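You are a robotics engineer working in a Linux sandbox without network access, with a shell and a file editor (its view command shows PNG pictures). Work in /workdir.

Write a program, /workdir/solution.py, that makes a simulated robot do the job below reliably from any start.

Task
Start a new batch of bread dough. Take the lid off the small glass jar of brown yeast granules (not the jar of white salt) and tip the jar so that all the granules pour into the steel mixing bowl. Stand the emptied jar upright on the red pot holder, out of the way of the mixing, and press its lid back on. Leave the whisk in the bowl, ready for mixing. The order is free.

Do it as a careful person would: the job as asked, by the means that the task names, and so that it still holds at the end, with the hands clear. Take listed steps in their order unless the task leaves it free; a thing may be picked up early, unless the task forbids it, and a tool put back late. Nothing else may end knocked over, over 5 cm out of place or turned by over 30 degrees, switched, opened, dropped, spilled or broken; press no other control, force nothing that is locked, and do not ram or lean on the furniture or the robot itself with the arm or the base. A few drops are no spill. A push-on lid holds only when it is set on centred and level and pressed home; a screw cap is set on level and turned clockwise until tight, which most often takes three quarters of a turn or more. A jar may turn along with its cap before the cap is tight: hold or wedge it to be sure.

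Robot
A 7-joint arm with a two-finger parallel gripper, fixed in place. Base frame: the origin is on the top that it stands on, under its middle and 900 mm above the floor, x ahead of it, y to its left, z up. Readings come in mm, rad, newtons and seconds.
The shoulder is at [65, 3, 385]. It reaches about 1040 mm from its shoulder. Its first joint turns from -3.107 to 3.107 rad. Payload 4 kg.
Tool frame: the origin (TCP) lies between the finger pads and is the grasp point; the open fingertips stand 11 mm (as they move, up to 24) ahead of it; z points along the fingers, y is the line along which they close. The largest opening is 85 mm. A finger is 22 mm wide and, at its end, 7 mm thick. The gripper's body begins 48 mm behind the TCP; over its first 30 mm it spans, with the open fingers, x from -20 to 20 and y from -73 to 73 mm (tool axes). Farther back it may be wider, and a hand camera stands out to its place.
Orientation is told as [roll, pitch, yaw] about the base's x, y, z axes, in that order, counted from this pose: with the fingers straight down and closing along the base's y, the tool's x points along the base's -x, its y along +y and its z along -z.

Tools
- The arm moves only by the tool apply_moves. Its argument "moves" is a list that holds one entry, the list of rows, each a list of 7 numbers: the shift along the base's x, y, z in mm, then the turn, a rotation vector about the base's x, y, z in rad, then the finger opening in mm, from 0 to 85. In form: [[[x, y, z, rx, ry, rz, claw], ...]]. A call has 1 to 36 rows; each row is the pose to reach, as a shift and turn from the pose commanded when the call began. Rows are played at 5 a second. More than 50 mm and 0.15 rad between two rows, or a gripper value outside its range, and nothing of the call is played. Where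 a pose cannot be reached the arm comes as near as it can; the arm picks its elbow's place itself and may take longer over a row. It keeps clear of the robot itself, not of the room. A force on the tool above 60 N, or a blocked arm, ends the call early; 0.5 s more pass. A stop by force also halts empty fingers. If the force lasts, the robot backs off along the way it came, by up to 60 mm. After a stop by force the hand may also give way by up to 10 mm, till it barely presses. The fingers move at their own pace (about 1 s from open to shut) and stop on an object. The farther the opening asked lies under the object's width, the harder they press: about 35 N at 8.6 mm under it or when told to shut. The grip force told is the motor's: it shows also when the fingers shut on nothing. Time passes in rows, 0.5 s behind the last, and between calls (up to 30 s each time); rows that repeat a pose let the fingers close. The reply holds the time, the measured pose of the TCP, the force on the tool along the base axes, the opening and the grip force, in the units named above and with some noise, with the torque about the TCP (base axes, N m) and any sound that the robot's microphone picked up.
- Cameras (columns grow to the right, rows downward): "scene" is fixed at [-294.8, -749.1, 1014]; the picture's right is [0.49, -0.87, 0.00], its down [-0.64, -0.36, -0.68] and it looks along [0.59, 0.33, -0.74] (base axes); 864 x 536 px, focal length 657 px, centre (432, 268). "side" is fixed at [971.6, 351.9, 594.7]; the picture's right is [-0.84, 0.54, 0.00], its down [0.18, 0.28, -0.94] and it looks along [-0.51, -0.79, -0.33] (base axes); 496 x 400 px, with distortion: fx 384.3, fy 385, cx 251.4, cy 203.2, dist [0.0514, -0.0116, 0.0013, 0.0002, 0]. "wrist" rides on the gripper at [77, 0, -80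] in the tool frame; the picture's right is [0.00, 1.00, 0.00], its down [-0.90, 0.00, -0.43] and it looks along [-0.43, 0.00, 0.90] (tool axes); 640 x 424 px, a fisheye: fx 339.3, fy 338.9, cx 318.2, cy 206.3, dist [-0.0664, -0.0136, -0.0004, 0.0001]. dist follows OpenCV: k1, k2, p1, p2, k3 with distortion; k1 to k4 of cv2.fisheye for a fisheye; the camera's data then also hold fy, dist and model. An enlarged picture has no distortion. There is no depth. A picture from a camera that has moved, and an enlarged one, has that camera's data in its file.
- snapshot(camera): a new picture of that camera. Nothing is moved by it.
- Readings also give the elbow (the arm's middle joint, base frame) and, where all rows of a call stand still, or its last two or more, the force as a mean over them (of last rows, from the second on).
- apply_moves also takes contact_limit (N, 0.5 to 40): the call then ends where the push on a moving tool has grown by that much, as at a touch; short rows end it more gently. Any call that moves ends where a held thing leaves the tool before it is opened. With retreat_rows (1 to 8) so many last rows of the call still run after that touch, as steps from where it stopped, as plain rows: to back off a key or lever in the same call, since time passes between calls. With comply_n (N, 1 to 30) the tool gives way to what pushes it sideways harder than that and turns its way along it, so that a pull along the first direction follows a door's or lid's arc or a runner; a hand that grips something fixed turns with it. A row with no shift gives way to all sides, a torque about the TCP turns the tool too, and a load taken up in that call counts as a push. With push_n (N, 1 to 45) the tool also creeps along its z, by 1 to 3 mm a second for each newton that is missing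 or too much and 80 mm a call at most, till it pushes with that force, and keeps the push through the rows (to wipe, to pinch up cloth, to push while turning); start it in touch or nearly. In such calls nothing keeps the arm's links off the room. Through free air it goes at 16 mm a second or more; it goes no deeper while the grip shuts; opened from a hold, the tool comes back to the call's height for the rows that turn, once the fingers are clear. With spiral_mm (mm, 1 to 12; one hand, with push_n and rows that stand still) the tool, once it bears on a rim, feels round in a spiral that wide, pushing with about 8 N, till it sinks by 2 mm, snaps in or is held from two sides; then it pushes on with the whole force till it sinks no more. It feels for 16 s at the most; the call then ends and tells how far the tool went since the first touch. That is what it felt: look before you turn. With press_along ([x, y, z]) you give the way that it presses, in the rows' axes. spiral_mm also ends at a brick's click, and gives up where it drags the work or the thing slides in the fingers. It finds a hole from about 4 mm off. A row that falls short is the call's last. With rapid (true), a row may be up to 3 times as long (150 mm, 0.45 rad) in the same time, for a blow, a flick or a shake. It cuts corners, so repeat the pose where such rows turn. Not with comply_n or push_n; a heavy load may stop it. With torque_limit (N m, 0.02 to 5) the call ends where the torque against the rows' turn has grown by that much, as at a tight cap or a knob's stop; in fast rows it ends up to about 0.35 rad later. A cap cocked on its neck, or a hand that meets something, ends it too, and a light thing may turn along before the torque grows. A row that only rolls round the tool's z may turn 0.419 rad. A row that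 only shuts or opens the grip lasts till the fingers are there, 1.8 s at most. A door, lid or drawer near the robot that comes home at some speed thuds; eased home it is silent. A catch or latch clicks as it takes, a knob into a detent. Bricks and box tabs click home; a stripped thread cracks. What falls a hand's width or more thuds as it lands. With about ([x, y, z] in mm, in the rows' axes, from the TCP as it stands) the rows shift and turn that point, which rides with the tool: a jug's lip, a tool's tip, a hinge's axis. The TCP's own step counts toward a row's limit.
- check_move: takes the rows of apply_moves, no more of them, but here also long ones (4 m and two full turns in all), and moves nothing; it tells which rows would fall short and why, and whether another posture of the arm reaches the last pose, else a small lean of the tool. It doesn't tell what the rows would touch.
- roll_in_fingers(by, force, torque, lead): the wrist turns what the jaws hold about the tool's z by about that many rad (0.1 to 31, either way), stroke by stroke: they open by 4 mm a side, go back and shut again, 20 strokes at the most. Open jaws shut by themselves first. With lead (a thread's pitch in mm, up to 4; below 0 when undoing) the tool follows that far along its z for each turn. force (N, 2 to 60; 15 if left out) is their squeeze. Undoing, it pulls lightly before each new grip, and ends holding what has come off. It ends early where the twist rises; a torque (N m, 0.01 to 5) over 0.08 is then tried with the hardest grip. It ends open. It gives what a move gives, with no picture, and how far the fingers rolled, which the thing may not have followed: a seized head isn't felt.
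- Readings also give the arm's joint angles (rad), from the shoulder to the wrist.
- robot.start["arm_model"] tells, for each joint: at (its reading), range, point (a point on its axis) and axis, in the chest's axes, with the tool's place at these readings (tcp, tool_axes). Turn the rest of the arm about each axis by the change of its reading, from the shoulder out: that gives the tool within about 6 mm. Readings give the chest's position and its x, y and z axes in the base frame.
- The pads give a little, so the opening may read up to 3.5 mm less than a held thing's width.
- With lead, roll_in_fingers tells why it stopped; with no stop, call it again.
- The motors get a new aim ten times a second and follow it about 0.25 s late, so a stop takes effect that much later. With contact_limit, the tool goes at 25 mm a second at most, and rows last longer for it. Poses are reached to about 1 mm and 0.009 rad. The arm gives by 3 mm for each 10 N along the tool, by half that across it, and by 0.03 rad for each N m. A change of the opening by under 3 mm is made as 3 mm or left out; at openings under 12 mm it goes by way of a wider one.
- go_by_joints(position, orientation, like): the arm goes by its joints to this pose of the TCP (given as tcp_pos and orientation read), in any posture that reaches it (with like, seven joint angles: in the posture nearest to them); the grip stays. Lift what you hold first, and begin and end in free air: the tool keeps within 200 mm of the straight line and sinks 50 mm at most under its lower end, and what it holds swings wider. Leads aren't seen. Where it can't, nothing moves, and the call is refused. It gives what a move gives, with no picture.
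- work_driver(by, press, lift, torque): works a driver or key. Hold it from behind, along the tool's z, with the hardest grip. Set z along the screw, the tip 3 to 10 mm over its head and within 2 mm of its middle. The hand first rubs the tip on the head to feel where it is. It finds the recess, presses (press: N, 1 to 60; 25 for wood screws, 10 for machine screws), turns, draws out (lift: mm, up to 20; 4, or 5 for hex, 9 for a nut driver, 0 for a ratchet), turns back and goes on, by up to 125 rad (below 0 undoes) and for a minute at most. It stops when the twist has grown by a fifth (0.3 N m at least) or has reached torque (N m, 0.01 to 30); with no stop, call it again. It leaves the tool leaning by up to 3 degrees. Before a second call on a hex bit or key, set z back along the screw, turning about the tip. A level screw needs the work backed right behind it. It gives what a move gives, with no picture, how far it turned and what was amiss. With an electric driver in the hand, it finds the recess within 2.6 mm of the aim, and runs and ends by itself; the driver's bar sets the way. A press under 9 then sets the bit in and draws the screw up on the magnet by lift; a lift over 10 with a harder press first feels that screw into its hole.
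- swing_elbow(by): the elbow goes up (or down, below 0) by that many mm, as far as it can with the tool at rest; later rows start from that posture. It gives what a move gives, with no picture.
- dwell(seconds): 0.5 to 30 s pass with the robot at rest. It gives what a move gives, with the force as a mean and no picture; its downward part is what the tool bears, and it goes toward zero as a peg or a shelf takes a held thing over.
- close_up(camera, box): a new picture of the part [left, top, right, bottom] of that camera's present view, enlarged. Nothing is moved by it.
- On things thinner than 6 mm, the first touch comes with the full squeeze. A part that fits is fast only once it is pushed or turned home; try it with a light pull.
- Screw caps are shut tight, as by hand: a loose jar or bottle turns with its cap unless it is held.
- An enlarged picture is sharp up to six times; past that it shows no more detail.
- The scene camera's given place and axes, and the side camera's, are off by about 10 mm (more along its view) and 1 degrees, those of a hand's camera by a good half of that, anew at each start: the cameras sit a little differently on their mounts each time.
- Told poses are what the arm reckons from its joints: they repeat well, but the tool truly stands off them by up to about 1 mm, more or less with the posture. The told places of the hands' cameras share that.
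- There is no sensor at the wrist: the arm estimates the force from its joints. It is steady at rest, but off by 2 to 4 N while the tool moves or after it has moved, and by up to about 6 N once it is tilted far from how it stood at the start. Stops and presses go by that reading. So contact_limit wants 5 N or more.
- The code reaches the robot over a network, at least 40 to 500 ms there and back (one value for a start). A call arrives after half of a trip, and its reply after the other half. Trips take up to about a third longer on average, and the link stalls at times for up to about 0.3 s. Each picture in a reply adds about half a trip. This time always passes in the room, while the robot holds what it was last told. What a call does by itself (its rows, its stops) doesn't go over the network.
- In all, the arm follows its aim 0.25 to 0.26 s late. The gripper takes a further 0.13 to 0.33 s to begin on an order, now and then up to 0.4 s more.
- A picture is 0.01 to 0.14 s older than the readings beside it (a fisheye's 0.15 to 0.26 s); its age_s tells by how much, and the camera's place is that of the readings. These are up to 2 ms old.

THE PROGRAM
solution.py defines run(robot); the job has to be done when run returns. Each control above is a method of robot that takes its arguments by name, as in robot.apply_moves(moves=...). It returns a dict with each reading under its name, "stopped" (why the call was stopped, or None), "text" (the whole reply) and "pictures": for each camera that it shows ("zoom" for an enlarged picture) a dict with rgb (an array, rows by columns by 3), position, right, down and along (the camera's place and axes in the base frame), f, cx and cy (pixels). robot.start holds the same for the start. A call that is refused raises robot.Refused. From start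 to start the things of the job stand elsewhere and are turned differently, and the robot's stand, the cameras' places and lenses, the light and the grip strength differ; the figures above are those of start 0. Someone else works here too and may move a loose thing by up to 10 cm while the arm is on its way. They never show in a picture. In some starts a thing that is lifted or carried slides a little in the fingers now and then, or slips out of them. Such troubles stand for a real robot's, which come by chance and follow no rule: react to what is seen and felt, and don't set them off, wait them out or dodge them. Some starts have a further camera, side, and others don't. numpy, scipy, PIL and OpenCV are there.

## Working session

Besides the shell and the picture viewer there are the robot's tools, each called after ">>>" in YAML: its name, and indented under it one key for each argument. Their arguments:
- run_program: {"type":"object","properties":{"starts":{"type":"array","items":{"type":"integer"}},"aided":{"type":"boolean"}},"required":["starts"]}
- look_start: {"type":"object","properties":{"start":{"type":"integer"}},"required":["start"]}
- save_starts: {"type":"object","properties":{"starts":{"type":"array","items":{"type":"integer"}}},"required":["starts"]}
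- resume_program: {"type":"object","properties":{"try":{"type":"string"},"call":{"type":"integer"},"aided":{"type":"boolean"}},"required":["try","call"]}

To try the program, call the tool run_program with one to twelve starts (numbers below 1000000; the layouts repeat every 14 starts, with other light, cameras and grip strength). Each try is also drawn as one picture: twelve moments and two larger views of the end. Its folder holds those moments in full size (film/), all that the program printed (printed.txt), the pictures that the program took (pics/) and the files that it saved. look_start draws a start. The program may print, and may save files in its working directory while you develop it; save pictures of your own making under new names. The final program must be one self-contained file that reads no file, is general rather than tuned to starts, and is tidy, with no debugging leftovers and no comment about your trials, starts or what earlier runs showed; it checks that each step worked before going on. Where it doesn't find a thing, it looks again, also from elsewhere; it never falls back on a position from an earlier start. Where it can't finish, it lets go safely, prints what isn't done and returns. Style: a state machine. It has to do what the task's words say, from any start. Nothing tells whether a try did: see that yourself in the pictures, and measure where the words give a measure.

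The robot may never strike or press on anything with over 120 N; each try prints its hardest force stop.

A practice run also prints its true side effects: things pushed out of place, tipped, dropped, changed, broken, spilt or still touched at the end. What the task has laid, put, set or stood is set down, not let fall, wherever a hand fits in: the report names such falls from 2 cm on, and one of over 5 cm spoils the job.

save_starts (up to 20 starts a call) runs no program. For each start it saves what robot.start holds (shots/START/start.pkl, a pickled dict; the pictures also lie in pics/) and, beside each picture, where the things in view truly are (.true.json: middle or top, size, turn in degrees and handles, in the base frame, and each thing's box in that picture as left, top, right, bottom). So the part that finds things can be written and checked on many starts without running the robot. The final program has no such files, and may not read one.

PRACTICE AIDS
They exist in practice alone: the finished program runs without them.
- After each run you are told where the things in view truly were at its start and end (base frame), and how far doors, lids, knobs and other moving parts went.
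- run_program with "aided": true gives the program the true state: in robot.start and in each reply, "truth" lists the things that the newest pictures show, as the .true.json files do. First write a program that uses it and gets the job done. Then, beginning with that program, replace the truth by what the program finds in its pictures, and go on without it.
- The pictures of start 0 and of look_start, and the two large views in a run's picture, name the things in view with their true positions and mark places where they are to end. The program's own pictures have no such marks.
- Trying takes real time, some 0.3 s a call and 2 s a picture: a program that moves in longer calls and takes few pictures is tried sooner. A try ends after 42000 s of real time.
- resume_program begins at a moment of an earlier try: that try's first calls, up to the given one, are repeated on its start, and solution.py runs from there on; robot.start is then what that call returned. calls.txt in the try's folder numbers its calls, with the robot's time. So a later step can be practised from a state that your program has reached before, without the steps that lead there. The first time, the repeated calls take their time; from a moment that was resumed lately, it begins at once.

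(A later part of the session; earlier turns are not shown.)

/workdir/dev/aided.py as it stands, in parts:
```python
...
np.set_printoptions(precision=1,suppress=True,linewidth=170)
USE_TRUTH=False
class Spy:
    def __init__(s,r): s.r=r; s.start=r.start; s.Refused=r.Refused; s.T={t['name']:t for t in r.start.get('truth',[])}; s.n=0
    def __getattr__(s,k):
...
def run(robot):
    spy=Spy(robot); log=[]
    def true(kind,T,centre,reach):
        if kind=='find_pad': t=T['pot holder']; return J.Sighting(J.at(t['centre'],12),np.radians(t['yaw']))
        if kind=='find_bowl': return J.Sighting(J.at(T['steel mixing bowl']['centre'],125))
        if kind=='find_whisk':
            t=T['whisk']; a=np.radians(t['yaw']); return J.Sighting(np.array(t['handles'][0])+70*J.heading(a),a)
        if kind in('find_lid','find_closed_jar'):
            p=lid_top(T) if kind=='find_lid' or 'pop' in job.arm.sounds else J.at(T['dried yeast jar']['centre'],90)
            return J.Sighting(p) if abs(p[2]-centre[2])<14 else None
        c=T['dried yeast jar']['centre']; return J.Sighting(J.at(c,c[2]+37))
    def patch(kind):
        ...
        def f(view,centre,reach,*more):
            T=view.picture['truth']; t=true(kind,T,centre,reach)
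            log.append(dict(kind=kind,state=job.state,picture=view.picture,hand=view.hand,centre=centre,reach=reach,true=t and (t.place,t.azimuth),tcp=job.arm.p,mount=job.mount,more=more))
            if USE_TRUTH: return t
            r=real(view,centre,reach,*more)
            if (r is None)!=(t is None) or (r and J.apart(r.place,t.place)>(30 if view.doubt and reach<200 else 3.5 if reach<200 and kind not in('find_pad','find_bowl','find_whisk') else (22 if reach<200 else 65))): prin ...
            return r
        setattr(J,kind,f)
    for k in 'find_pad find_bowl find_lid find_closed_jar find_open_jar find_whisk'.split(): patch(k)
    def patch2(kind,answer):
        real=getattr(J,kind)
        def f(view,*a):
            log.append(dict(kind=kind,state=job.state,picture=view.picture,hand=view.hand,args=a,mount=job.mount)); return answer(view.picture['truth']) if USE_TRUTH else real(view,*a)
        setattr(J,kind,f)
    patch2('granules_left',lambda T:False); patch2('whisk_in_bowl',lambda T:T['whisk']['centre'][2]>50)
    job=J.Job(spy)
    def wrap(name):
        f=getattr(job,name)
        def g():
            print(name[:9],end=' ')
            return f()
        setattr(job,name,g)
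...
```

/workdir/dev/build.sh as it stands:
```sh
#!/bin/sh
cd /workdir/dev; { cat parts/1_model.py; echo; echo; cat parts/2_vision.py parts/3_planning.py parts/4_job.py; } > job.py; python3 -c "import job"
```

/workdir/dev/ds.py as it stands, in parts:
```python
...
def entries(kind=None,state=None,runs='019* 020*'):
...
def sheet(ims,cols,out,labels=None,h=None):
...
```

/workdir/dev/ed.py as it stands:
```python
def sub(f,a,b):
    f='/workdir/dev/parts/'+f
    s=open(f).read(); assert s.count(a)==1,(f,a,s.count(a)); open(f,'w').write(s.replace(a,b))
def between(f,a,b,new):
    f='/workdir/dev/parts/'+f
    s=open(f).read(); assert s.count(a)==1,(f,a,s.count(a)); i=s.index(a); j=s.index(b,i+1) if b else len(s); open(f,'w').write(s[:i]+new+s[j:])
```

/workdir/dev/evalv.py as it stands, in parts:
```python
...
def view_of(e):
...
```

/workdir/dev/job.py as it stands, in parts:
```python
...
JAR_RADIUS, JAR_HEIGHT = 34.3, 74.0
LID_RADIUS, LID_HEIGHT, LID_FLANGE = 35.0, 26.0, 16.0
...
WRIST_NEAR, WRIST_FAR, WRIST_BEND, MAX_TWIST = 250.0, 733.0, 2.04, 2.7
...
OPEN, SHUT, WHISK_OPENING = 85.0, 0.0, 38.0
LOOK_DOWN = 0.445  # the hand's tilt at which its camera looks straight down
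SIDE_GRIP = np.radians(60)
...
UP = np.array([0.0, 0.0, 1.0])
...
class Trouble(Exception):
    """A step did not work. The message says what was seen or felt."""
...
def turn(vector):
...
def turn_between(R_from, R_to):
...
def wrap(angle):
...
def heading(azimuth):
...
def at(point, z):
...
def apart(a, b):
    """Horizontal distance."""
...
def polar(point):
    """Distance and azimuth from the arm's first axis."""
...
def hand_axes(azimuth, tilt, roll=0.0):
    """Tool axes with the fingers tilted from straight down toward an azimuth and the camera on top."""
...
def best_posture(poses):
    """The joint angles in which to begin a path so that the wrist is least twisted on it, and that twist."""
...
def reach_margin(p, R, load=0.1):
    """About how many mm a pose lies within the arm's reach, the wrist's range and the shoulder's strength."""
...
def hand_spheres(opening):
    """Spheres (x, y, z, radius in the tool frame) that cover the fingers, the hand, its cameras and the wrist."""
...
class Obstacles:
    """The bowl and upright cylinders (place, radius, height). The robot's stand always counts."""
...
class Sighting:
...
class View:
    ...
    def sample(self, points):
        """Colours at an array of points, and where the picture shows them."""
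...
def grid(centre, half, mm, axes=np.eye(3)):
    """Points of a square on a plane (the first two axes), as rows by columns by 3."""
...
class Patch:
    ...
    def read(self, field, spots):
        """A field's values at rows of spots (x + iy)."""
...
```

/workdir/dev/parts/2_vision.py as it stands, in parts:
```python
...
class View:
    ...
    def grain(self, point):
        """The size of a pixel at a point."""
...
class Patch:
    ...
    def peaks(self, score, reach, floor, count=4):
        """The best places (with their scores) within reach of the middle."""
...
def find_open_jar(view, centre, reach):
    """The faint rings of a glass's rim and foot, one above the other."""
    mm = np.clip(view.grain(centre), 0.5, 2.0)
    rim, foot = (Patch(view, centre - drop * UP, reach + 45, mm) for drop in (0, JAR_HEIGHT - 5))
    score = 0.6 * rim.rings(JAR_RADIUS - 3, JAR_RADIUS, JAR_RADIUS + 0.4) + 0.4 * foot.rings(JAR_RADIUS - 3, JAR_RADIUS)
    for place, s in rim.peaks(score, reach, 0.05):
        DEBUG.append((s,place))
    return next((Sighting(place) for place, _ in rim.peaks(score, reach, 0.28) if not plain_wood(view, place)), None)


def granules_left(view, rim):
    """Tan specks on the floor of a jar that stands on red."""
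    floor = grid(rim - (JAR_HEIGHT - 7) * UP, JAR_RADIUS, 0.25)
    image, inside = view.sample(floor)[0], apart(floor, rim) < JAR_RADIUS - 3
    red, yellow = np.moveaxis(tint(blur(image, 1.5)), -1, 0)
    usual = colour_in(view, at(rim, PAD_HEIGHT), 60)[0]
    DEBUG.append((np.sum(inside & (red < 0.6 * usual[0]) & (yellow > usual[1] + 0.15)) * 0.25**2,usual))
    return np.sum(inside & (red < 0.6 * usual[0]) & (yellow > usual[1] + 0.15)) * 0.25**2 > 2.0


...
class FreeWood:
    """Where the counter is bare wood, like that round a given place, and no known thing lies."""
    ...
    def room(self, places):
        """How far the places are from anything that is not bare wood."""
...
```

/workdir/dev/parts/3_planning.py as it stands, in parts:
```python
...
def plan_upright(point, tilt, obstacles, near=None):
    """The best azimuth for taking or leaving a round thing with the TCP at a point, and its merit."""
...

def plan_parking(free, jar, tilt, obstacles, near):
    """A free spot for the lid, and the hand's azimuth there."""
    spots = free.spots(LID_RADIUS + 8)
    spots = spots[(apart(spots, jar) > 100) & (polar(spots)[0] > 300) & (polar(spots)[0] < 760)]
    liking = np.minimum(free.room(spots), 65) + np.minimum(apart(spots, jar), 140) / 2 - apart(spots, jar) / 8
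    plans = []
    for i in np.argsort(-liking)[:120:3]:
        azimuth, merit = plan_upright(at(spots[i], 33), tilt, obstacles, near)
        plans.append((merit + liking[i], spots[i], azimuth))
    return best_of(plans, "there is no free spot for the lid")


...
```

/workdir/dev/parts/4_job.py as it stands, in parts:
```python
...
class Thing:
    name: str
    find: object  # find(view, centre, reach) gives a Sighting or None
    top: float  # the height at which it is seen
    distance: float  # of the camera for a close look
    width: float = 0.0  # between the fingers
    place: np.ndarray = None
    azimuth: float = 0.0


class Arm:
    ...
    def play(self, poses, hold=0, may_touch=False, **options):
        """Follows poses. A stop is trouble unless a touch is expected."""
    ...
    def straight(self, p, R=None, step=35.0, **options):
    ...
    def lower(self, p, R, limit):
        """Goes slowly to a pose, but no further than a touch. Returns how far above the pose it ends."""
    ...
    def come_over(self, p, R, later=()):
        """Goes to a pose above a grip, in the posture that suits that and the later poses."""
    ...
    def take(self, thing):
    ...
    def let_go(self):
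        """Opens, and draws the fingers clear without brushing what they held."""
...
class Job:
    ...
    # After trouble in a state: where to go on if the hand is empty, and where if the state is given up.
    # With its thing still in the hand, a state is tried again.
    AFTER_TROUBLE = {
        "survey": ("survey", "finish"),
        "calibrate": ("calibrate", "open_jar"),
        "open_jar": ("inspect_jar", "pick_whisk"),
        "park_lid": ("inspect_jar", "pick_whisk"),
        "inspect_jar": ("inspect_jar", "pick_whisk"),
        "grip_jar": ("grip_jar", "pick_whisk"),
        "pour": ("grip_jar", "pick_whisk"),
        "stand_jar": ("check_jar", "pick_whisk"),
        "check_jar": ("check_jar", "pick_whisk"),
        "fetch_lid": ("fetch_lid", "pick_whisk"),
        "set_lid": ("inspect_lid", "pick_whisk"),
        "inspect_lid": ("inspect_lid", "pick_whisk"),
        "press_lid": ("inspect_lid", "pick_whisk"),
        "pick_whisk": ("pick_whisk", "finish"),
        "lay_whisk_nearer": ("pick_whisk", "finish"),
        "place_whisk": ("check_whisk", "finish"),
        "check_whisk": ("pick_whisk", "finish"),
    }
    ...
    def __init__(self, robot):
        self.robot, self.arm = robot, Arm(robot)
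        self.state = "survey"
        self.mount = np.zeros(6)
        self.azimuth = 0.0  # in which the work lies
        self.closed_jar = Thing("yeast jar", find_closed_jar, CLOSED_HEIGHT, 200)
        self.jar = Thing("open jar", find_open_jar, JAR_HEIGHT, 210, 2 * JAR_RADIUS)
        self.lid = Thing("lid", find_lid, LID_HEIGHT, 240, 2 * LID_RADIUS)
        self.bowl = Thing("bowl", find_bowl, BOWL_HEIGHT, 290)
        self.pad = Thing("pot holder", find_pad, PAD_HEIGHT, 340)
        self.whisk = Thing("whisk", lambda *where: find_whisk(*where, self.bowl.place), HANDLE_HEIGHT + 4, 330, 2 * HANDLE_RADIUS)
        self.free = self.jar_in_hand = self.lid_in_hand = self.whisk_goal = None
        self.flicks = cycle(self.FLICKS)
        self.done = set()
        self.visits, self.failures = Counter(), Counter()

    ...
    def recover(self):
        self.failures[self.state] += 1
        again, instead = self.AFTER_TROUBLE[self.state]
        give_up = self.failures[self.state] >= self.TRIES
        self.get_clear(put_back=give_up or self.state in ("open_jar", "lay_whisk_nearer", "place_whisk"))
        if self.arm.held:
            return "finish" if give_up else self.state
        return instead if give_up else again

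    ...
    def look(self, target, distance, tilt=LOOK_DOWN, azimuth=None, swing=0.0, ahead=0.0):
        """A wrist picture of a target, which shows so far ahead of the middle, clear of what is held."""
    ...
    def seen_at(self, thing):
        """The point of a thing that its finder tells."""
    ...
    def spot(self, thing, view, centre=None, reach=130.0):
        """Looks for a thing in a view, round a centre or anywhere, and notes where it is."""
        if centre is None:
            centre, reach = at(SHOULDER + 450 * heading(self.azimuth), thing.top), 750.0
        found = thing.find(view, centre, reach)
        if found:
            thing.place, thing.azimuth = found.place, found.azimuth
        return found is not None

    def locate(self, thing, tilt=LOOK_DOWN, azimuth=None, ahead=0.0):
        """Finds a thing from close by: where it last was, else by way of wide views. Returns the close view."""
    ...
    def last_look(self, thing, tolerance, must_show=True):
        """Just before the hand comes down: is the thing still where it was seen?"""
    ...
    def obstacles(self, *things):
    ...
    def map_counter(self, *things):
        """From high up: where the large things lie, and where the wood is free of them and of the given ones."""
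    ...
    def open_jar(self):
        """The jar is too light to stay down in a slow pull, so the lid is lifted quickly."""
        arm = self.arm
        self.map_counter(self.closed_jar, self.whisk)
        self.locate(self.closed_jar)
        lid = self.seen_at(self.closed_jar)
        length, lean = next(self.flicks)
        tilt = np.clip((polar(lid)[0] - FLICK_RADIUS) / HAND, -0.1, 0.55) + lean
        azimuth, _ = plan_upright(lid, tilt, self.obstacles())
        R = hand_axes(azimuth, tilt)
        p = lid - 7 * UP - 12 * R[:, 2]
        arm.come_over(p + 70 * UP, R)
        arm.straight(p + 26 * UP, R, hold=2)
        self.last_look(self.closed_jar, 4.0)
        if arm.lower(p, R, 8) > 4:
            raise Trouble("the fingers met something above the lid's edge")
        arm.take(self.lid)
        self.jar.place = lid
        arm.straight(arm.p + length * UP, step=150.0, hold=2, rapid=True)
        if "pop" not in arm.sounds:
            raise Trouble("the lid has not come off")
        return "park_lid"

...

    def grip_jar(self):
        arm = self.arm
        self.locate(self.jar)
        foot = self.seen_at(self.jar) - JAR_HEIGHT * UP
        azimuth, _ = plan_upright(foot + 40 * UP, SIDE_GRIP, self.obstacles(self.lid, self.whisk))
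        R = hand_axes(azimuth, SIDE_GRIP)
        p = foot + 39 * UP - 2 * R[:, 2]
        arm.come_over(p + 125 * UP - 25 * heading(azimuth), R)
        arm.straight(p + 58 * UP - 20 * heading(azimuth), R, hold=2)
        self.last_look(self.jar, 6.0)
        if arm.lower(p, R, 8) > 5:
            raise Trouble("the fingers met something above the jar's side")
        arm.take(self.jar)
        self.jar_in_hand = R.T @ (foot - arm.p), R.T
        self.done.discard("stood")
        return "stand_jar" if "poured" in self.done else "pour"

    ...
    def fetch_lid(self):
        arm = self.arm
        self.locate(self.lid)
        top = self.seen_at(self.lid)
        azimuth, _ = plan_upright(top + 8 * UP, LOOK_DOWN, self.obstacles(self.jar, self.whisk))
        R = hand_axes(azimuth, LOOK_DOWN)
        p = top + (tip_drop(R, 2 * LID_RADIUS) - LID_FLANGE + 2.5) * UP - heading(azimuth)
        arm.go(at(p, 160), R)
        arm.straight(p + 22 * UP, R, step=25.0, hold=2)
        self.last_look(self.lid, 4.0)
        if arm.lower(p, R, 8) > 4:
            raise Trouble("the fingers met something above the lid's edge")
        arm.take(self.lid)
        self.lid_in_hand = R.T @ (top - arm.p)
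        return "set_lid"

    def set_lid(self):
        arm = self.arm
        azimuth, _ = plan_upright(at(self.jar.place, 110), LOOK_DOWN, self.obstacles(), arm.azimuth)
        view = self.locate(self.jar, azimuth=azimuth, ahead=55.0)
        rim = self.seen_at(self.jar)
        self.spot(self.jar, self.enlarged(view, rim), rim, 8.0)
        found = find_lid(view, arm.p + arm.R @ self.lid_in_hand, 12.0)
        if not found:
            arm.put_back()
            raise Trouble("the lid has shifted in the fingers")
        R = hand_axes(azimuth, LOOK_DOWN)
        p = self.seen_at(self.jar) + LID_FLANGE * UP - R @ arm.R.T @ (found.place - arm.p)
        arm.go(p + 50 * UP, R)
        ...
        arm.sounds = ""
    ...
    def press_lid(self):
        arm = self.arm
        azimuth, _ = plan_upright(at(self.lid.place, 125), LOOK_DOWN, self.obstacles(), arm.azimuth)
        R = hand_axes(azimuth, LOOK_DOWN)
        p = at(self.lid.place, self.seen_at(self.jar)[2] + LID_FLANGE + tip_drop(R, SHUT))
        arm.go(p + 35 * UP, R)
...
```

View /tmp/v/a.png

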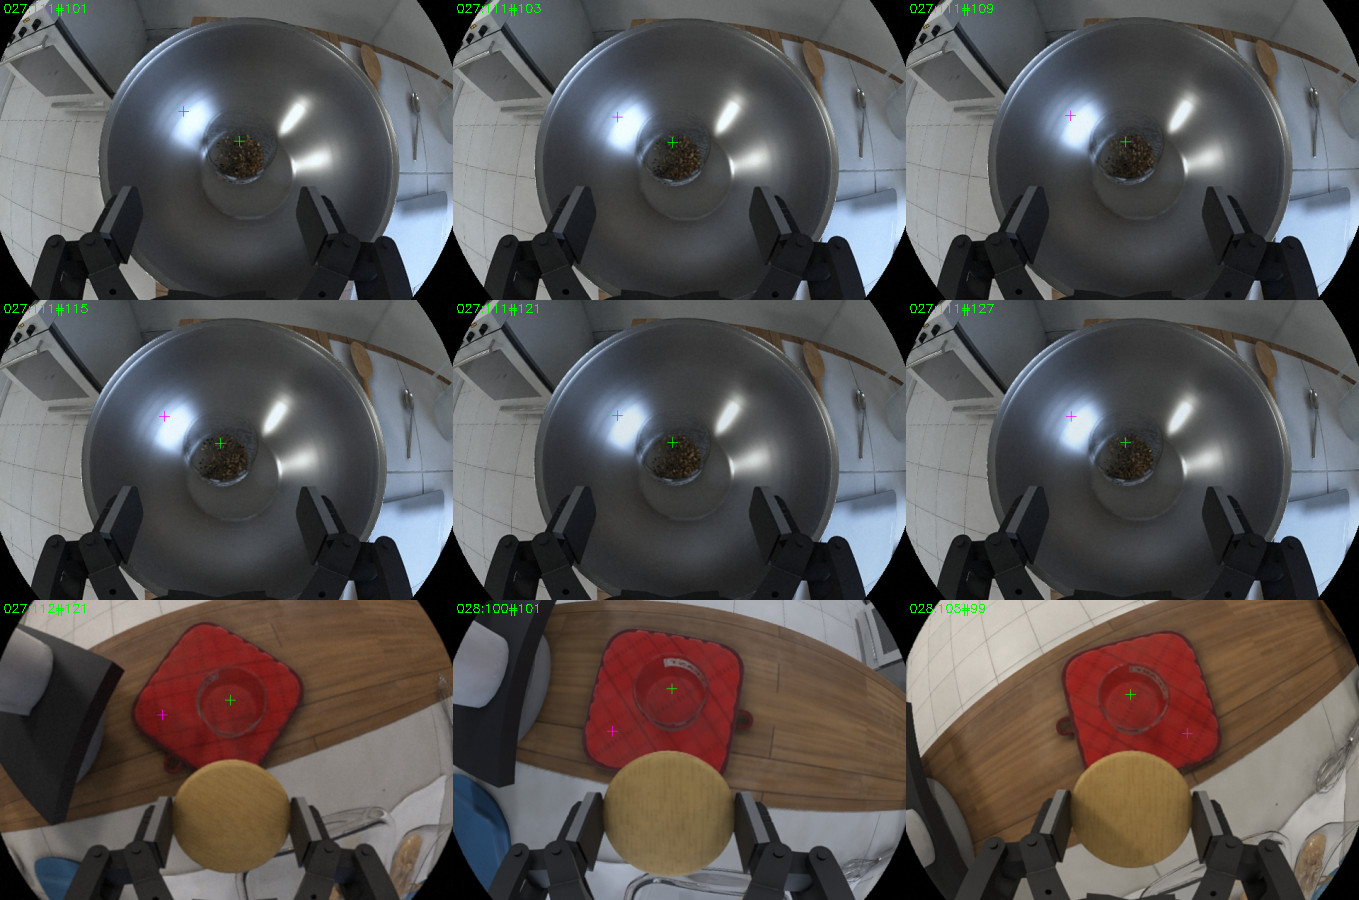

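```bash
cd /workdir/dev; cat > /tmp/t.py <<'EOF'
from evalv import *
for r in ('030_start119','027_start99','020_start100'):
    for e in entries(None,None,r):
        t=e['picture']['truth']['dried yeast jar']
        if t['tilt']>45 and t['centre'][2]<50: print(t); break
print(e['picture']['truth'].keys())
EOF
export PYTHONPATH=.:$PYTHONPATH; python3 /tmp/t.py; cat ../runs/027_start111/printed.txt | cut -c1-220 | head -20
```

```text
{'name': 'dried yeast jar', 'centre': [648.0, -7.0, 35.0], 'size': [70.0, 70.0, 74.0], 'yaw': -79.0, 'tilt': 90, 'foot_top_z': [-2.0, 73.0]}
{'name': 'dried yeast jar', 'centre': [722.0, 78.0, 35.0], 'size': [70.0, 70.0, 74.0], 'yaw': 156.0, 'tilt': 90, 'foot_top_z': [-12.0, 82.0]}
{'name': 'dried yeast jar', 'centre': [753.0, -50.0, 35.0], 'size': [70.0, 70.0, 74.0], 'yaw': -128.0, 'tilt': 90, 'foot_top_z': [-13.0, 84.0]}
dict_keys(['dried yeast jar', 'steel mixing bowl', 'pot holder', 'whisk', 'lid', 'kitchen scale tare button', 'middle bench cupboard drawer', 'plastic dough tub', 'dough ball', 'kitchen scale', 'bread dough'])
survey calibrate open_jar [38 z195.9 heard: pop] park_lid [41 z31.4 ] grip_jar pour pour: row 4 steps farther than a row can; nothing moved
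pour pour: row 4 steps farther than a row can; nothing moved
pour pour: row 4 steps farther than a row can; nothing moved
pour 
  !! 96 apply_moves [670.1, 710.4, 192.6] [0.8, 0.5, 0.7] 0.0 stopped in row 4: the held thing left the tool; the commanded pose is now the measured one heard: thud
pour: the open jar has left the fingers
grip_jar grip_jar: the arm fell short of its aim
grip_jar grip_jar: the arm fell short of its aim
grip_jar grip_jar: the arm fell short of its aim
grip_jar grip_jar: the arm fell short of its aim
grip_jar grip_jar: the arm fell short of its aim
pick_whis place_whi check_whi Not done: the yeast is not all in the bowl; the jar does not stand on the pot holder; the lid is not pressed back on.
mount [-0.  0. -0. -0.  0.  0.]
```

```bash
cd /workdir/dev; cp -r parts parts_v2; cat > /tmp/e3.py <<'EOF'
from ed import *
sub('2_vision.py','mm = np.clip(view.grain(centre), 0.5, 2.0)\n    rim, foot','mm = np.clip(view.grain(centre), 0.75, 2.0)\n    rim, foot')
sub('2_vision.py','rim.peaks(score, reach, 0.28) if','rim.peaks(score, reach, 0.25) if')
sub('2_vision.py','''def granules_left(''','''def find_lying_jar(view, centre, reach):
    return None


def granules_left(''')
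sub('3_planning.py','''def plan_parking(''','''def upright_hand(point, tilt, obstacles, near=None):
    """The azimuth and the tool axes for that."""
    azimuth, merit = plan_upright(point, tilt, obstacles, near)
    if not np.isfinite(merit):
        raise Trouble("the hand does not fit or reach there")
    return azimuth, hand_axes(azimuth, tilt)


def plan_righting(jar, mouth, free, obstacles):
    """Poses that take a lying jar, raise its mouth and stand it on free wood, and whether they do all that.

    Where the hand cannot lean over the mouth, they only lay the jar down turned, so that it can next time.
    """
    spots = free.spots(40)
    spots = spots[(polar(spots)[0] > 380) & (polar(spots)[0] < 700) & (apart(spots, obstacles.bowl) > 200)]
    spots = spots[np.argsort(apart(spots, jar) / 5 - np.minimum(free.room(spots), 70))[:60:12]]
    grips = [(tilt, 0, np.pi / 2) for tilt in (-0.52, -0.35, -0.2)] + list(product((0, 0.2, 0.4), (0, np.pi), [0]))
    plans = []
    for spot, (tilt, roll, rise), spin in product(spots, grips, np.radians(np.arange(-180, 181, 20))):
        off_radial = abs(wrap(mouth + spin - polar(spot)[1]))
        if not (off_radial < 1.2 if rise else 1.7 < off_radial < 2.4):
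            continue
        marks = np.array([[*jar, 0, 0], [*jar + 55 * UP, 0, 0.4], [*at(spot, 110), spin, 0.4], [*at(spot, 110), spin, rise],
                          [*at(spot, JAR_HEIGHT / 2 if rise else JAR_RADIUS), spin, rise]])
        steps = np.vstack([marks[:1]] + [np.linspace(a, b, 2 + int(np.max(np.abs(b - a) / [20, 20, 15, 0.1, 0.07])))[1:]
                                         for a, b in zip(marks, marks[1:])])
        axes = Rotation.from_euler("ZY", np.c_[mouth + steps[:, 3], -steps[:, 4]]).as_matrix()
        p, R = steps[:, :3] + axes @ [14, 0, 2], axes @ hand_axes(0, tilt, roll)
        reach, gap = reach_margin(p, R, 0.3).min(), obstacles.gap(p, R, hand_spheres(OPEN)).min()
        if reach > 5 and gap > 4:
            merit = min(reach, 60) / 4 + min(gap, 25) + min(free.room(spot[None])[0], 70) / 2 - 3 * abs(spin) + 100 * rise
            plans.append((merit, list(zip(p, R)), rise > 0))
    for _, poses, stands in sorted(plans, key=lambda plan: -plan[0]):
        if best_posture(poses[::3])[1] < MAX_TWIST:
            return poses, stands
    raise Trouble("there is no way to stand the jar up")


def plan_parking(''')
sub('4_job.py','''        azimuth, _ = plan_upright(lid, tilt, self.obstacles())
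        R = hand_axes(azimuth, tilt)
''','''        _, R = upright_hand(lid, tilt, self.obstacles())
''')
sub('4_job.py','''        azimuth, _ = plan_upright(foot + 40 * UP, SIDE_GRIP, self.obstacles(self.lid, self.whisk))
        R = hand_axes(azimuth, SIDE_GRIP)
''','''        azimuth, R = upright_hand(foot + 40 * UP, SIDE_GRIP, self.obstacles(self.lid, self.whisk))
''')
sub('4_job.py','''        azimuth, _ = plan_upright(top + 8 * UP, LOOK_DOWN, self.obstacles(self.jar, self.whisk))
        R = hand_axes(azimuth, LOOK_DOWN)
''','''        azimuth, R = upright_hand(top + 8 * UP, LOOK_DOWN, self.obstacles(self.jar, self.whisk))
''')
sub('4_job.py','''        azimuth, _ = plan_upright(at(self.jar.place, 110), LOOK_DOWN, self.obstacles(), arm.azimuth)
''','''        azimuth, R = upright_hand(at(self.jar.place, 110), LOOK_DOWN, self.obstacles(), arm.azimuth)
''')
sub('4_job.py','''        R = hand_axes(azimuth, LOOK_DOWN)
        p = self.seen_at(self.jar) + LID_FLANGE''','''        p = self.seen_at(self.jar) + LID_FLANGE''')
sub('4_job.py','''        azimuth, _ = plan_upright(at(self.lid.place, 125), LOOK_DOWN, self.obstacles(), arm.azimuth)
        R = hand_axes(azimuth, LOOK_DOWN)
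''','''        _, R = upright_hand(at(self.lid.place, 125), LOOK_DOWN, self.obstacles(), arm.azimuth)
''')
sub('4_job.py','self.last_look(self.jar, 6.0)','self.last_look(self.jar, 7.0)')
sub('4_job.py','''        self.lid = Thing(''','''        self.lying_jar = Thing("lying jar", find_lying_jar, JAR_RADIUS, 220)
        self.lid = Thing(''')
sub('4_job.py','''        "grip_jar": ("grip_jar", "pick_whisk"),
        "pour": ("grip_jar", "pick_whisk"),
        "stand_jar": ("check_jar", "pick_whisk"),
        "check_jar": ("check_jar", "pick_whisk"),
''','''        "seek_jar": ("seek_jar", "pick_whisk"),
        "right_jar": ("seek_jar", "pick_whisk"),
        "grip_jar": ("seek_jar", "pick_whisk"),
        "pour": ("seek_jar", "pick_whisk"),
        "stand_jar": ("seek_jar", "pick_whisk"),
        "check_jar": ("seek_jar", "pick_whisk"),
''')
sub('4_job.py','''("open_jar", "lay_whisk_nearer", "place_whisk"))''','''("open_jar", "right_jar", "lay_whisk_nearer", "place_whisk"))''')
sub('4_job.py','''    def grip_jar(self):
''','''    def seek_jar(self):
        """After trouble with the open jar: it may stand or lie anywhere near where it last was."""
        last = self.jar.place
        for distance, outward in ((280, 0), (280, -130), (280, 130), (400, 0)):
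            aim = last + outward * heading(polar(last)[1])
            view = self.look(at(aim, JAR_HEIGHT), distance, swing=0.4 * self.failures["seek_jar"])
            for thing, state in ((self.jar, "grip_jar"), (self.lying_jar, "right_jar")):
                if self.spot(thing, view, at(aim, thing.top), 180.0):
                    return state
        raise Trouble("the open jar is not to be seen")

    def right_jar(self):
        arm = self.arm
        self.jar.place = self.lying_jar.place
        self.map_counter(self.lid, self.whisk)
        self.locate(self.lying_jar)
        poses, stands = plan_righting(self.seen_at(self.lying_jar), self.lying_jar.azimuth, self.free,
                                      self.obstacles(self.lid, self.whisk))
        (p, R), (goal, goal_axes) = poses[0], poses[-1]
        arm.come_over(p + 110 * UP, R, poses[::3])
        arm.straight(p + 50 * UP, R, step=25.0, hold=2)
        self.last_look(self.lying_jar, 12.0, must_show=False)
        if arm.lower(p, R, 8) > 5:
            raise Trouble("the fingers met something above the jar's side")
        arm.take(self.jar)
        arm.play(poses[1:-1])
        arm.lower(goal - 12 * UP, goal_axes, 6)
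        arm.let_go()
        self.jar.place = self.lying_jar.place = goal
        return "grip_jar" if stands else "right_jar"

    def grip_jar(self):
''')
sub('4_job.py','''        found = thing.find(view, centre, reach)
        if found:
            thing.place, thing.azimuth = found.place, found.azimuth
        return found is not None
''','''        found = thing.find(view, centre, reach)
        if not found or polar(found.place)[0] > thing.farthest:
            return False
        thing.place, thing.azimuth = found.place, found.azimuth
        return True
''')
sub('4_job.py','''    width: float = 0.0  # between the fingers
''','''    width: float = 0.0  # between the fingers
    farthest: float = 900.0  # from the arm's first axis, where it can still be handled
''')
sub('4_job.py','BOWL_HEIGHT, 290)','BOWL_HEIGHT, 290, farthest=1200.0)')
EOF
export PYTHONPATH=.:$PYTHONPATH; python3 /tmp/e3.py; sh build.sh
cat > /tmp/t.py <<'EOF'
from evalv import *
for run in ('030_start119','030_start126','030_start120'):
    e=[e for e in entries('find_bowl','open_jar',run)][0]; T=e['picture']['truth']; v=view_of(e)
    lid=[e for e in entries(None,'grip_jar',run)][0]['picture']['truth']['lid']['centre']
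    bowl=at(T['steel mixing bowl']['centre'],125); jar0=at(T['dried yeast jar']['centre'],34.3); lid=at(lid,26)
    posts=((lid,37,26),)
    free=FreeWood(v,jar0,posts+((bowl,125,0),(at(T['pot holder']['centre'],0),91,0)))
    print(run,jar0,lid)
    for d in ((0,0,0),(60,0,0),(0,70,0)):
        out=[]
        for m in range(0,360,30):
            t0=time.time()
            try: poses,st=plan_righting(jar0+turn(polar(jar0)[1]*UP)@d,np.radians(m)+polar(jar0)[1],free,Obstacles(bowl,posts)); out.append(f"{m}:{'S' if st else 'L'}{len(poses)}")
            except Trouble as t: out.append(f"{m}:--")
        print(d,*out,round(time.time()-t0,1))
EOF
python3 /tmp/t.py
```

```text
030_start119 [750.    0.   34.3] [612. -26.  26.]
(0, 0, 0) 0:L37 30:L33 60:L26 90:S33 120:S40 150:S43 180:-- 210:S47 240:S40 270:S36 300:L26 330:L33 0.1
(60, 0, 0) 0:L37 30:L33 60:-- 90:-- 120:S40 150:S43 180:-- 210:S43 240:S40 270:-- 300:L26 330:L33 0.1
(0, 70, 0) 0:L37 30:L33 60:L26 90:S33 120:S40 150:S43 180:-- 210:S54 240:S40 270:S36 300:L26 330:L33 0.1
030_start126 [ 424.  -495.    34.3] [ 354. -373.   26.]
(0, 0, 0) 0:S40 30:S35 60:S35 90:S43 120:S40 150:S43 180:L30 210:S43 240:S40 270:S47 300:S35 330:S35 0.1
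(60, 0, 0) 0:L37 30:L33 60:S33 90:S33 120:S40 150:S43 180:-- 210:S47 240:S40 270:S36 300:S33 330:L30 0.1
(0, 70, 0) 0:S32 30:S33 60:S40 90:S33 120:S50 150:S43 180:L30 210:S47 240:S40 270:S36 300:S32 330:S33 0.1
030_start120 [600.    0.   34.3] [654. 107.  26.]
(0, 0, 0) 0:L37 30:S33 60:S40 90:S43 120:S50 150:S57 180:L26 210:S54 240:S47 270:S43 300:S40 330:S36 0.1
(60, 0, 0) 0:-- 30:L33 60:L26 90:-- 120:S47 150:S54 180:-- 210:S43 240:S50 270:-- 300:L26 330:L33 0.1
(0, 70, 0) 0:-- 30:S34 60:S40 90:-- 120:-- 150:-- 180:L26 210:S43 240:S50 270:L23 300:-- 330:-- 0.1
```

```bash
cd /workdir/dev; cat > /tmp/e4.py <<'EOF'
from ed import *
between('3_planning.py','def plan_righting(','def plan_parking(','''def plan_righting(jar, mouth, free, obstacles):
    """Poses that take a lying jar, raise its mouth and stand it on free wood, and whether they do all that.

    Where the hand cannot lean over the mouth, they only lay the jar down turned, so that it can next time.
    """
    spots = free.spots(40)
    spots = spots[(polar(spots)[0] > 380) & (polar(spots)[0] < 700) & (apart(spots, obstacles.bowl) > 200)]
    spots = spots[np.argsort(-free.room(spots))[:120:15]]
    grips = np.array([turn([lean, 0, 0]) @ hand_axes(0, tilt, roll)
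                      for tilt, lean, roll in product((-0.52, -0.35, -0.2, 0, 0.3), (0, -0.3, 0.3), (0, np.pi))])
    plans = []
    for spot, spin in product(spots, np.radians(np.arange(-180, 181, 20))):
        off_radial = abs(wrap(mouth + spin - polar(spot)[1]))
        stands = off_radial < 1.2
        if not stands and not (1.7 < off_radial < 2.4 and abs(spin) > 0.5):
            continue
        end = [spin, np.pi / 2 * stands]
        marks = np.array([[*jar, 0, 0], [*jar + 55 * UP, 0, 0.15], [*at(spot, 110), spin, 0.15 + 0.3 * stands],
                          [*at(spot, 110), *end], [*at(spot, JAR_HEIGHT / 2 if stands else JAR_RADIUS), *end]])
        steps = np.vstack([marks[:1]] + [np.linspace(a, b, 2 + int(np.max(np.abs(b - a) / [20, 20, 15, 0.1, 0.07])))[1:]
                                         for a, b in zip(marks, marks[1:])])
        axes = Rotation.from_euler("ZY", np.c_[mouth + steps[:, 3], -steps[:, 4]]).as_matrix()
        p, R = steps[:, :3] + axes @ [14, 0, 3], axes @ grips[:, None]
        reach, gap = reach_margin(p, R, 0.3).min(1), obstacles.gap(p, R, hand_spheres(OPEN)).min(1)
        merit = (np.minimum(reach, 40) / 4 + np.minimum(gap, 20) + min(free.room(spot[None])[0], 70) / 2
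                 - 20 * np.abs(grips[:, 1, 2]) - 3 * abs(spin) + 100 * stands)
        plans += [(merit[i], list(zip(p, R[i])), stands) for i in np.flatnonzero((reach > 5) & (gap > 4))]
    for _, poses, stands in sorted(plans, key=lambda plan: -plan[0])[:400]:
        if best_posture(poses[::4])[1] < MAX_TWIST:
            return poses, stands
    raise Trouble("there is no way to stand the jar up")


''')
EOF
export PYTHONPATH=.:$PYTHONPATH; python3 /tmp/e4.py; sh build.sh; python3 /tmp/t.py
```

```text
030_start119 [750.    0.   34.3] [612. -26.  26.]
(0, 0, 0) 0:L32 30:S32 60:S34 90:S32 120:S38 150:S41 180:S52 210:S41 240:S38 270:S32 300:S32 330:S32 0.3
(60, 0, 0) 0:L32 30:L28 60:S34 90:S32 120:S38 150:S41 180:L21 210:S45 240:S38 270:S32 300:S32 330:L28 0.3
(0, 70, 0) 0:L32 30:L28 60:S34 90:S32 120:S38 150:S41 180:S52 210:S41 240:S38 270:S32 300:S32 330:S32 0.3
030_start126 [ 424.  -495.    34.3] [ 354. -373.   26.]
(0, 0, 0) 0:S33 30:S33 60:S33 90:S33 120:S38 150:S41 180:S48 210:S45 240:S38 270:S34 300:S33 330:S33 0.2
(60, 0, 0) 0:L32 30:S32 60:S32 90:S32 120:S38 150:S41 180:S48 210:S45 240:S38 270:S34 300:S32 330:S32 0.3
(0, 70, 0) 0:S32 30:S32 60:S32 90:S32 120:S38 150:S41 180:S48 210:S45 240:S38 270:S34 300:S32 330:S32 0.3
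030_start120 [600.    0.   34.3] [654. 107.  26.]
(0, 0, 0) 0:L32 30:S32 60:S38 90:S41 120:S45 150:S52 180:S48 210:S41 240:S45 270:S32 300:S34 330:S32 0.2
(60, 0, 0) 0:L32 30:L28 60:L21 90:S34 120:S41 150:S48 180:S48 210:S41 240:S38 270:-- 300:L21 330:L28 0.2
(0, 70, 0) 0:L32 30:S32 60:S33 90:S34 120:S41 150:S45 180:S48 210:S41 240:S45 270:S34 300:S32 330:L28 0.2
```

```bash
cd /workdir/dev; python3 - <<'EOF'
s=open('aided.py').read()
s=s.replace("USE_TRUTH=False","USE_TRUTH=False\nTOPPLE=3\nLYING_TRUTH=True")
s=s.replace("""        if kind=='find_bowl': return""","""        if kind=='find_lying_jar':
            t=T['dried yeast jar']; return J.Sighting(J.at(t['centre'],34.3),known['az']) if t['tilt']>45 else None
        if kind=='find_open_jar' and T['dried yeast jar']['tilt']>45: return None
        if kind=='find_bowl': return""")
s=s.replace("spy=Spy(robot); log=[]","spy=Spy(robot); log=[]; known={'az':0.,'n':0}")
s=s.replace("            if USE_TRUTH: return t\n","            if USE_TRUTH or (LYING_TRUTH and kind=='find_lying_jar'): return t\n")
s=s.replace("find_open_jar find_whisk'.split()","find_open_jar find_whisk find_lying_jar'.split()")
s=s.replace("""    def wrap(name):""","""    rng=np.random.default_rng(int(np.asarray(robot.start['pictures']['scene']['rgb']).sum()))
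    real_pour,real_plan=job.pour,J.plan_righting
    def plan(jar,mouth,*a):
        poses,stands=real_plan(jar,mouth,*a)
        known['next']=mouth+J.turn_between(poses[0][1],poses[-1][1])[2]; known['stands']=stands
        print('stands' if stands else 'turns',end=' ')
        return poses,stands
    J.plan_righting=plan
    real_right=job.right_jar
    def right():
        r=real_right(); known['az']=known['next']; return r
    job.right_jar=right
    def pour():
        if known['n']>=TOPPLE: return real_pour()
        known['n']+=1; arm=job.arm; c=job.jar.place; radial=J.polar(c)[1]; a0=arm.azimuth
        az=rng.uniform(-2.6,2.6); c=J.at(J.SHOULDER+min(J.polar(c)[0],680)*J.heading(radial),0)
        arm.straight(arm.p+60*J.UP); arm.straight(J.at(c,110),J.hand_axes(radial,0.0))
        arm.play([(J.at(c,110),J.hand_axes(radial+az*t,0.0)) for t in np.linspace(0,1,28)])
        arm.lower(J.at(c,45),arm.R,6); arm.let_go(); known['az']=radial+az; job.jar.place=c+rng.uniform(-60,60,3); print(f'laid {np.degrees(az):.0f}',end=' ')
        job.visits.clear(); arm.rise()
        return 'seek_jar'
    job.pour=pour
    def wrap(name):""")
open('aided.py','w').write(s)
EOF
cp aided.py ../solution.py
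```

```text
(no output)
```

>>> run_program:
  starts: [127,128,131,134]
  aided: true

```text
start 127: the program ran to its end; ended at 861 s after 371 calls; force stops 0; side effects: none; picture: runs/031_start127/film.png
truly, at the start (base frame, mm): dried yeast jar middle [700.0, 0.0, 37.0], turned 180.0 degrees; steel mixing bowl middle [971.0, 57.0, 63.0], turned -179.0 degrees; pot holder middle [342.0, 34.0, 6.0], turned 110.0 degrees; whisk middle [745.0, -230.0, 27.0], turned 180.0 degrees
truly, at the end (base frame, mm): dried yeast jar middle [356.0, 41.0, 47.0], turned 23.0 degrees; steel mixing bowl middle [971.0, 62.0, 63.0], turned -175.0 degrees; pot holder middle [344.0, 34.0, 6.0], turned 110.0 degrees; whisk middle [982.0, 28.0, 106.0], turned 117.0 degrees; kitchen scale tare button middle [936.0, -167.0, 19.0], slid to -0.0 (shut 0.0, open 2.0)
truly, parts that move: middle bench cupboard drawer slides from 0 (shut) to 475 (open) mm: 0 at the start, 0 to 0 on the way, 0 at the end; kitchen scale tare button slides from 0 (shut) to 2 (open) mm: -0 at the start, -0 to -0 on the way, -0 at the end; top left bench unit drawer slides from 0 (shut) to 475 (open) mm: 0 at the start, 0 to 0 on the way, 0 at the end; dial turns from 0 (shut) to 355 (open) degrees: 0 at the start, 0 to 0 on the way, 0 at the end; second left bench unit drawer slides from 0 (shut) to 475 (open) mm: 0 at the start, 0 to 0 on the way, 0 at the end
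survey calibrate open_jar [38 z194.4 heard: pop] park_lid [41 z30.1 ] grip_jar pour [60 z48.0 ] laid -89 seek_jar right_jar stands [83 z52.2 ] grip_jar pour [102 z48.5 ] laid 39 seek_jar right_jar stands [125 z51.0 ] grip_jar pour [144 z49.3 ] laid 75 seek_jar 
   DIFF 151 seek_jar find_open_jar 180.0 [717.4  -7.9  74. ] None
grip_jar 
   DIFF 157 grip_jar find_open_jar 130.0 [717.4 -11.2  74. ] None
grip_jar: the open jar is not under the hand
seek_jar 
   DIFF 166 seek_jar find_open_jar 180.0 [716.6 -10.4  74. ] None
grip_jar 
   DIFF 172 grip_jar find_open_jar 130.0 [718.2  -8.7  74. ] None
grip_jar: the open jar is not under the hand
seek_jar 
   DIFF 181 seek_jar find_open_jar 180.0 [717.4  -9.6  74. ] None
grip_jar 
   DIFF 183 grip_jar find_open_jar 130.0 [716.7  -8.8  74. ] None
grip_jar: the open jar is not under the hand
seek_jar 
   DIFF 193 seek_jar find_open_jar 180.0 [720.8  -8.8  74. ] None
grip_jar 
   DIFF 199 grip_jar find_open_jar 130.0 [719.2  -8.8  74. ] None
pour stand_jar 
   DIFF 227 stand_jar find_pad 130.0 None [342.  34.  12.]
[228 z51.7 ] check_jar The jar stands beside the pot holder or on its edge.
grip_jar stand_jar 
   DIFF 254 stand_jar find_pad 130.0 None [343.  34.  12.]
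[255 z53.6 ] check_jar There are still granules in the jar.
grip_jar pour stand_jar [295 z52.5 ] check_jar fetch_lid set_lid 
   DIFF 317 set_lid find_open_jar 130.0 [357.2  43.4  86. ] [356.  40.  84.]
[321 z111.0 ] inspect_l press_lid [331 z126.5 heard: snap] pick_whis place_whi check_whi The job is done.
mount [ 0.4 -2.5 -2.4 -0.2 -0.5 -0. ]

start 128: the program ran to its end; ended at 619 s after 281 calls; force stops 0; side effects: none; picture: runs/031_start128/film.png
truly, at the start (base frame, mm): dried yeast jar middle [700.0, 0.0, 37.0], turned 180.0 degrees; steel mixing bowl middle [992.0, 42.0, 63.0], turned -101.0 degrees; pot holder middle [293.0, -5.0, 6.0], turned -93.0 degrees; whisk middle [745.0, -230.0, 27.0], turned 180.0 degrees
truly, at the end (base frame, mm): dried yeast jar middle [282.0, -6.0, 47.0], turned 61.0 degrees; steel mixing bowl middle [991.0, 43.0, 63.0], turned -100.0 degrees; pot holder middle [293.0, -5.0, 6.0], turned -93.0 degrees; whisk middle [1008.0, 15.0, 108.0], turned 120.0 degrees; kitchen scale tare button middle [936.0, -167.0, 19.0], slid to -0.0 (shut 0.0, open 2.0); kitchen scale middle [995.0, -250.0, 9.0], turned -177.0 degrees
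truly, parts that move: middle bench cupboard drawer slides from 0 (shut) to 475 (open) mm: 0 at the start, 0 to 0 on the way, 0 at the end; kitchen scale tare button slides from 0 (shut) to 2 (open) mm: -0 at the start, -0 to -0 on the way, -0 at the end; top left bench unit drawer slides from 0 (shut) to 475 (open) mm: 0 at the start, 0 to 0 on the way, 0 at the end; second left bench unit drawer slides from 0 (shut) to 475 (open) mm: 0 at the start, 0 to 0 on the way, 0 at the end; dial turns from 0 (shut) to 355 (open) degrees: 0 at the start, 0 to 0 on the way, 0 at the end
survey calibrate open_jar [40 z195.1 heard: pop] park_lid [43 z30.3 ] grip_jar 
   DIFF 55 grip_jar find_open_jar 45.0 [685.2  -3.6  74. ] [689.  -1.  74.]
pour [62 z48.6 ] laid 97 seek_jar right_jar stands [85 z51.8 ] grip_jar 
   DIFF 97 grip_jar find_open_jar 45.0 [748.3  23.4  74. ] [752.  26.  74.]
pour [104 z48.9 ] laid -104 seek_jar right_jar stands [127 z50.8 ] grip_jar pour [146 z50.6 ] laid -87 seek_jar right_jar stands [169 z50.9 ] grip_jar pour stand_jar [207 z50.9 ] check_jar fetch_lid set_lid [233 z110.1 heard: snap] inspect_l press_lid [241 z126.2 ] pick_whis place_whi check_whi The job is done.
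mount [-0.2 -2.6  3.8 -0.  -0.1  0. ]

start 131: the program ran to its end; ended at 713 s after 302 calls; force stops 0; side effects: none; picture: runs/031_start131/film.png
truly, at the start (base frame, mm): dried yeast jar middle [750.0, 0.0, 37.0], turned 180.0 degrees; steel mixing bowl middle [952.0, 34.0, 63.0], turned 171.0 degrees; pot holder middle [325.0, 9.0, 6.0], turned -132.0 degrees; whisk middle [795.0, -230.0, 27.0], turned 180.0 degrees
truly, at the end (base frame, mm): dried yeast jar middle [317.0, 19.0, 47.0], turned 161.0 degrees; steel mixing bowl middle [947.0, 29.0, 63.0], turned 168.0 degrees; pot holder middle [325.0, 9.0, 6.0], turned -132.0 degrees; whisk middle [976.0, 53.0, 105.0], turned -147.0 degrees; kitchen scale tare button middle [986.0, -167.0, 19.0], slid to -0.0 (shut 0.0, open 2.0)
truly, parts that move: middle bench cupboard drawer slides from 0 (shut) to 475 (open) mm: 0 at the start, 0 to 0 on the way, 0 at the end; kitchen scale tare button slides from 0 (shut) to 2 (open) mm: -0 at the start, -0 to -0 on the way, -0 at the end; top left bench unit drawer slides from 0 (shut) to 475 (open) mm: 0 at the start, 0 to 0 on the way, 0 at the end; second left bench unit drawer slides from 0 (shut) to 475 (open) mm: 0 at the start, 0 to 0 on the way, 0 at the end; dial turns from 0 (shut) to 355 (open) degrees: 0 at the start, 0 to 0 on the way, 0 at the end
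survey calibrate open_jar [38 z194.4 heard: pop] park_lid [41 z29.1 ] grip_jar pour [60 z50.6 ] laid -35 seek_jar right_jar turns [83 z38.0 ] right_jar stands [104 z50.9 ] grip_jar pour [123 z49.4 ] laid -123 seek_jar right_jar stands [146 z53.4 ] grip_jar pour [165 z50.5 ] laid 52 seek_jar right_jar stands [188 z50.8 ] grip_jar pour stand_jar [226 z51.7 ] check_jar fetch_lid set_lid [252 z113.7 ] inspect_l press_lid [262 z126.5 heard: snap] pick_whis place_whi check_whi The job is done.
mount [-0.4  5.1  0.6 -0.  -0.  -0.2]

start 134: the program ran to its end; ended at 758 s after 347 calls; force stops 0; side effects: none; picture: runs/031_start134/film.png
truly, at the start (base frame, mm): dried yeast jar middle [600.0, 0.0, 37.0], turned 180.0 degrees; steel mixing bowl middle [850.0, -10.0, 63.0], turned 180.0 degrees; pot holder middle [436.0, 54.0, 6.0], turned -175.0 degrees; whisk middle [645.0, -230.0, 27.0], turned 180.0 degrees
truly, at the end (base frame, mm): dried yeast jar middle [439.0, 66.0, 47.0], turned -75.0 degrees; steel mixing bowl middle [850.0, -12.0, 63.0], turned 180.0 degrees; pot holder middle [436.0, 54.0, 6.0], turned -175.0 degrees; whisk middle [874.0, 35.0, 97.0], turned -118.0 degrees; kitchen scale tare button middle [836.0, -167.0, 19.0], slid to -0.0 (shut 0.0, open 2.0); kitchen scale middle [895.0, -250.0, 9.0], turned -177.0 degrees
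truly, parts that move: middle bench cupboard drawer slides from 0 (shut) to 475 (open) mm: 0 at the start, 0 to 0 on the way, 0 at the end; kitchen scale tare button slides from 0 (shut) to 2 (open) mm: -0 at the start, -0 to -0 on the way, -0 at the end; top left bench unit drawer slides from 0 (shut) to 475 (open) mm: 0 at the start, 0 to 0 on the way, 0 at the end; second left bench unit drawer slides from 0 (shut) to 475 (open) mm: 0 at the start, 0 to 0 on the way, 0 at the end; dial turns from 0 (shut) to 355 (open) degrees: 0 at the start, 0 to 0 on the way, 0 at the end
survey calibrate open_jar 
   DIFF 30 open_jar find_whisk 750.0 [ 526.  -525.1   18. ] [ 655. -228.   14.]
[40 z195.7 heard: pop] park_lid [43 z31.3 ] grip_jar pour [62 z49.0 ] laid 107 seek_jar right_jar stands [85 z52.4 ] grip_jar pour [104 z48.7 ] laid 123 seek_jar 
   DIFF 111 seek_jar find_open_jar 180.0 [617.1 -15.2  74. ] None
grip_jar 
   DIFF 120 grip_jar find_open_jar 750.0 [880.4  58.2  74. ] None

   DIFF 123 grip_jar find_open_jar 130.0 [864.6  15.4  74. ] None

   DIFF 125 grip_jar find_open_jar 130.0 [889.4  64.2  74. ] None

   DIFF 132 grip_jar find_open_jar 750.0 [674.  119.5  74. ] None

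   DIFF 142 grip_jar find_open_jar 750.0 [879.8  68.7  74. ] None
grip_jar: the open jar is not to be seen
seek_jar right_jar stands [166 z50.6 ] grip_jar pour [185 z48.6 ] laid 97 seek_jar right_jar stands [208 z51.0 ] grip_jar pour stand_jar [246 z99.6 ] check_jar fetch_lid set_lid [272 z114.8 ] inspect_l press_lid [284 z132.4 ] press_lid: the lid has not snapped in
inspect_l press_lid [296 z126.3 heard: snap] pick_whis 
   DIFF 307 pick_whisk find_whisk 130.0 None [ 655. -228.   14.]

   DIFF 310 pick_whisk find_whisk 130.0 None [ 655. -228.   14.]

   DIFF 313 pick_whisk find_whisk 750.0 [1018.8  145.7   18. ] [ 655. -228.   14.]
place_whi check_whi The job is done.
mount [ 4.5 -0.3 -3.  -0.3 -0.6  0. ]
```

```bash
cd /workdir/dev; cat > /tmp/t.py <<'EOF'
from evalv import *
ims=[];L=[]
for e in entries('find_lying_jar',None,'031*'):
    if e['true'] is None: continue
    v=view_of(e); c,a=e['true']
    if e['state']=='right_jar' and 150<v.origin[2]-34<190: pass
    im,seen=v.sample(grid(c,70,0.7,turn(a*UP))); ims.append(im); L.append(e['id'][4:]+f" h{v.origin[2]-34:.0f} o{apart(v.origin,c):.0f}")
print(len(ims))
sheet(ims[:40],8,'/tmp/v/a.png',L,None)
EOF
export PYTHONPATH=.:$PYTHONPATH; python3 /tmp/t.py
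```

```text
35
```

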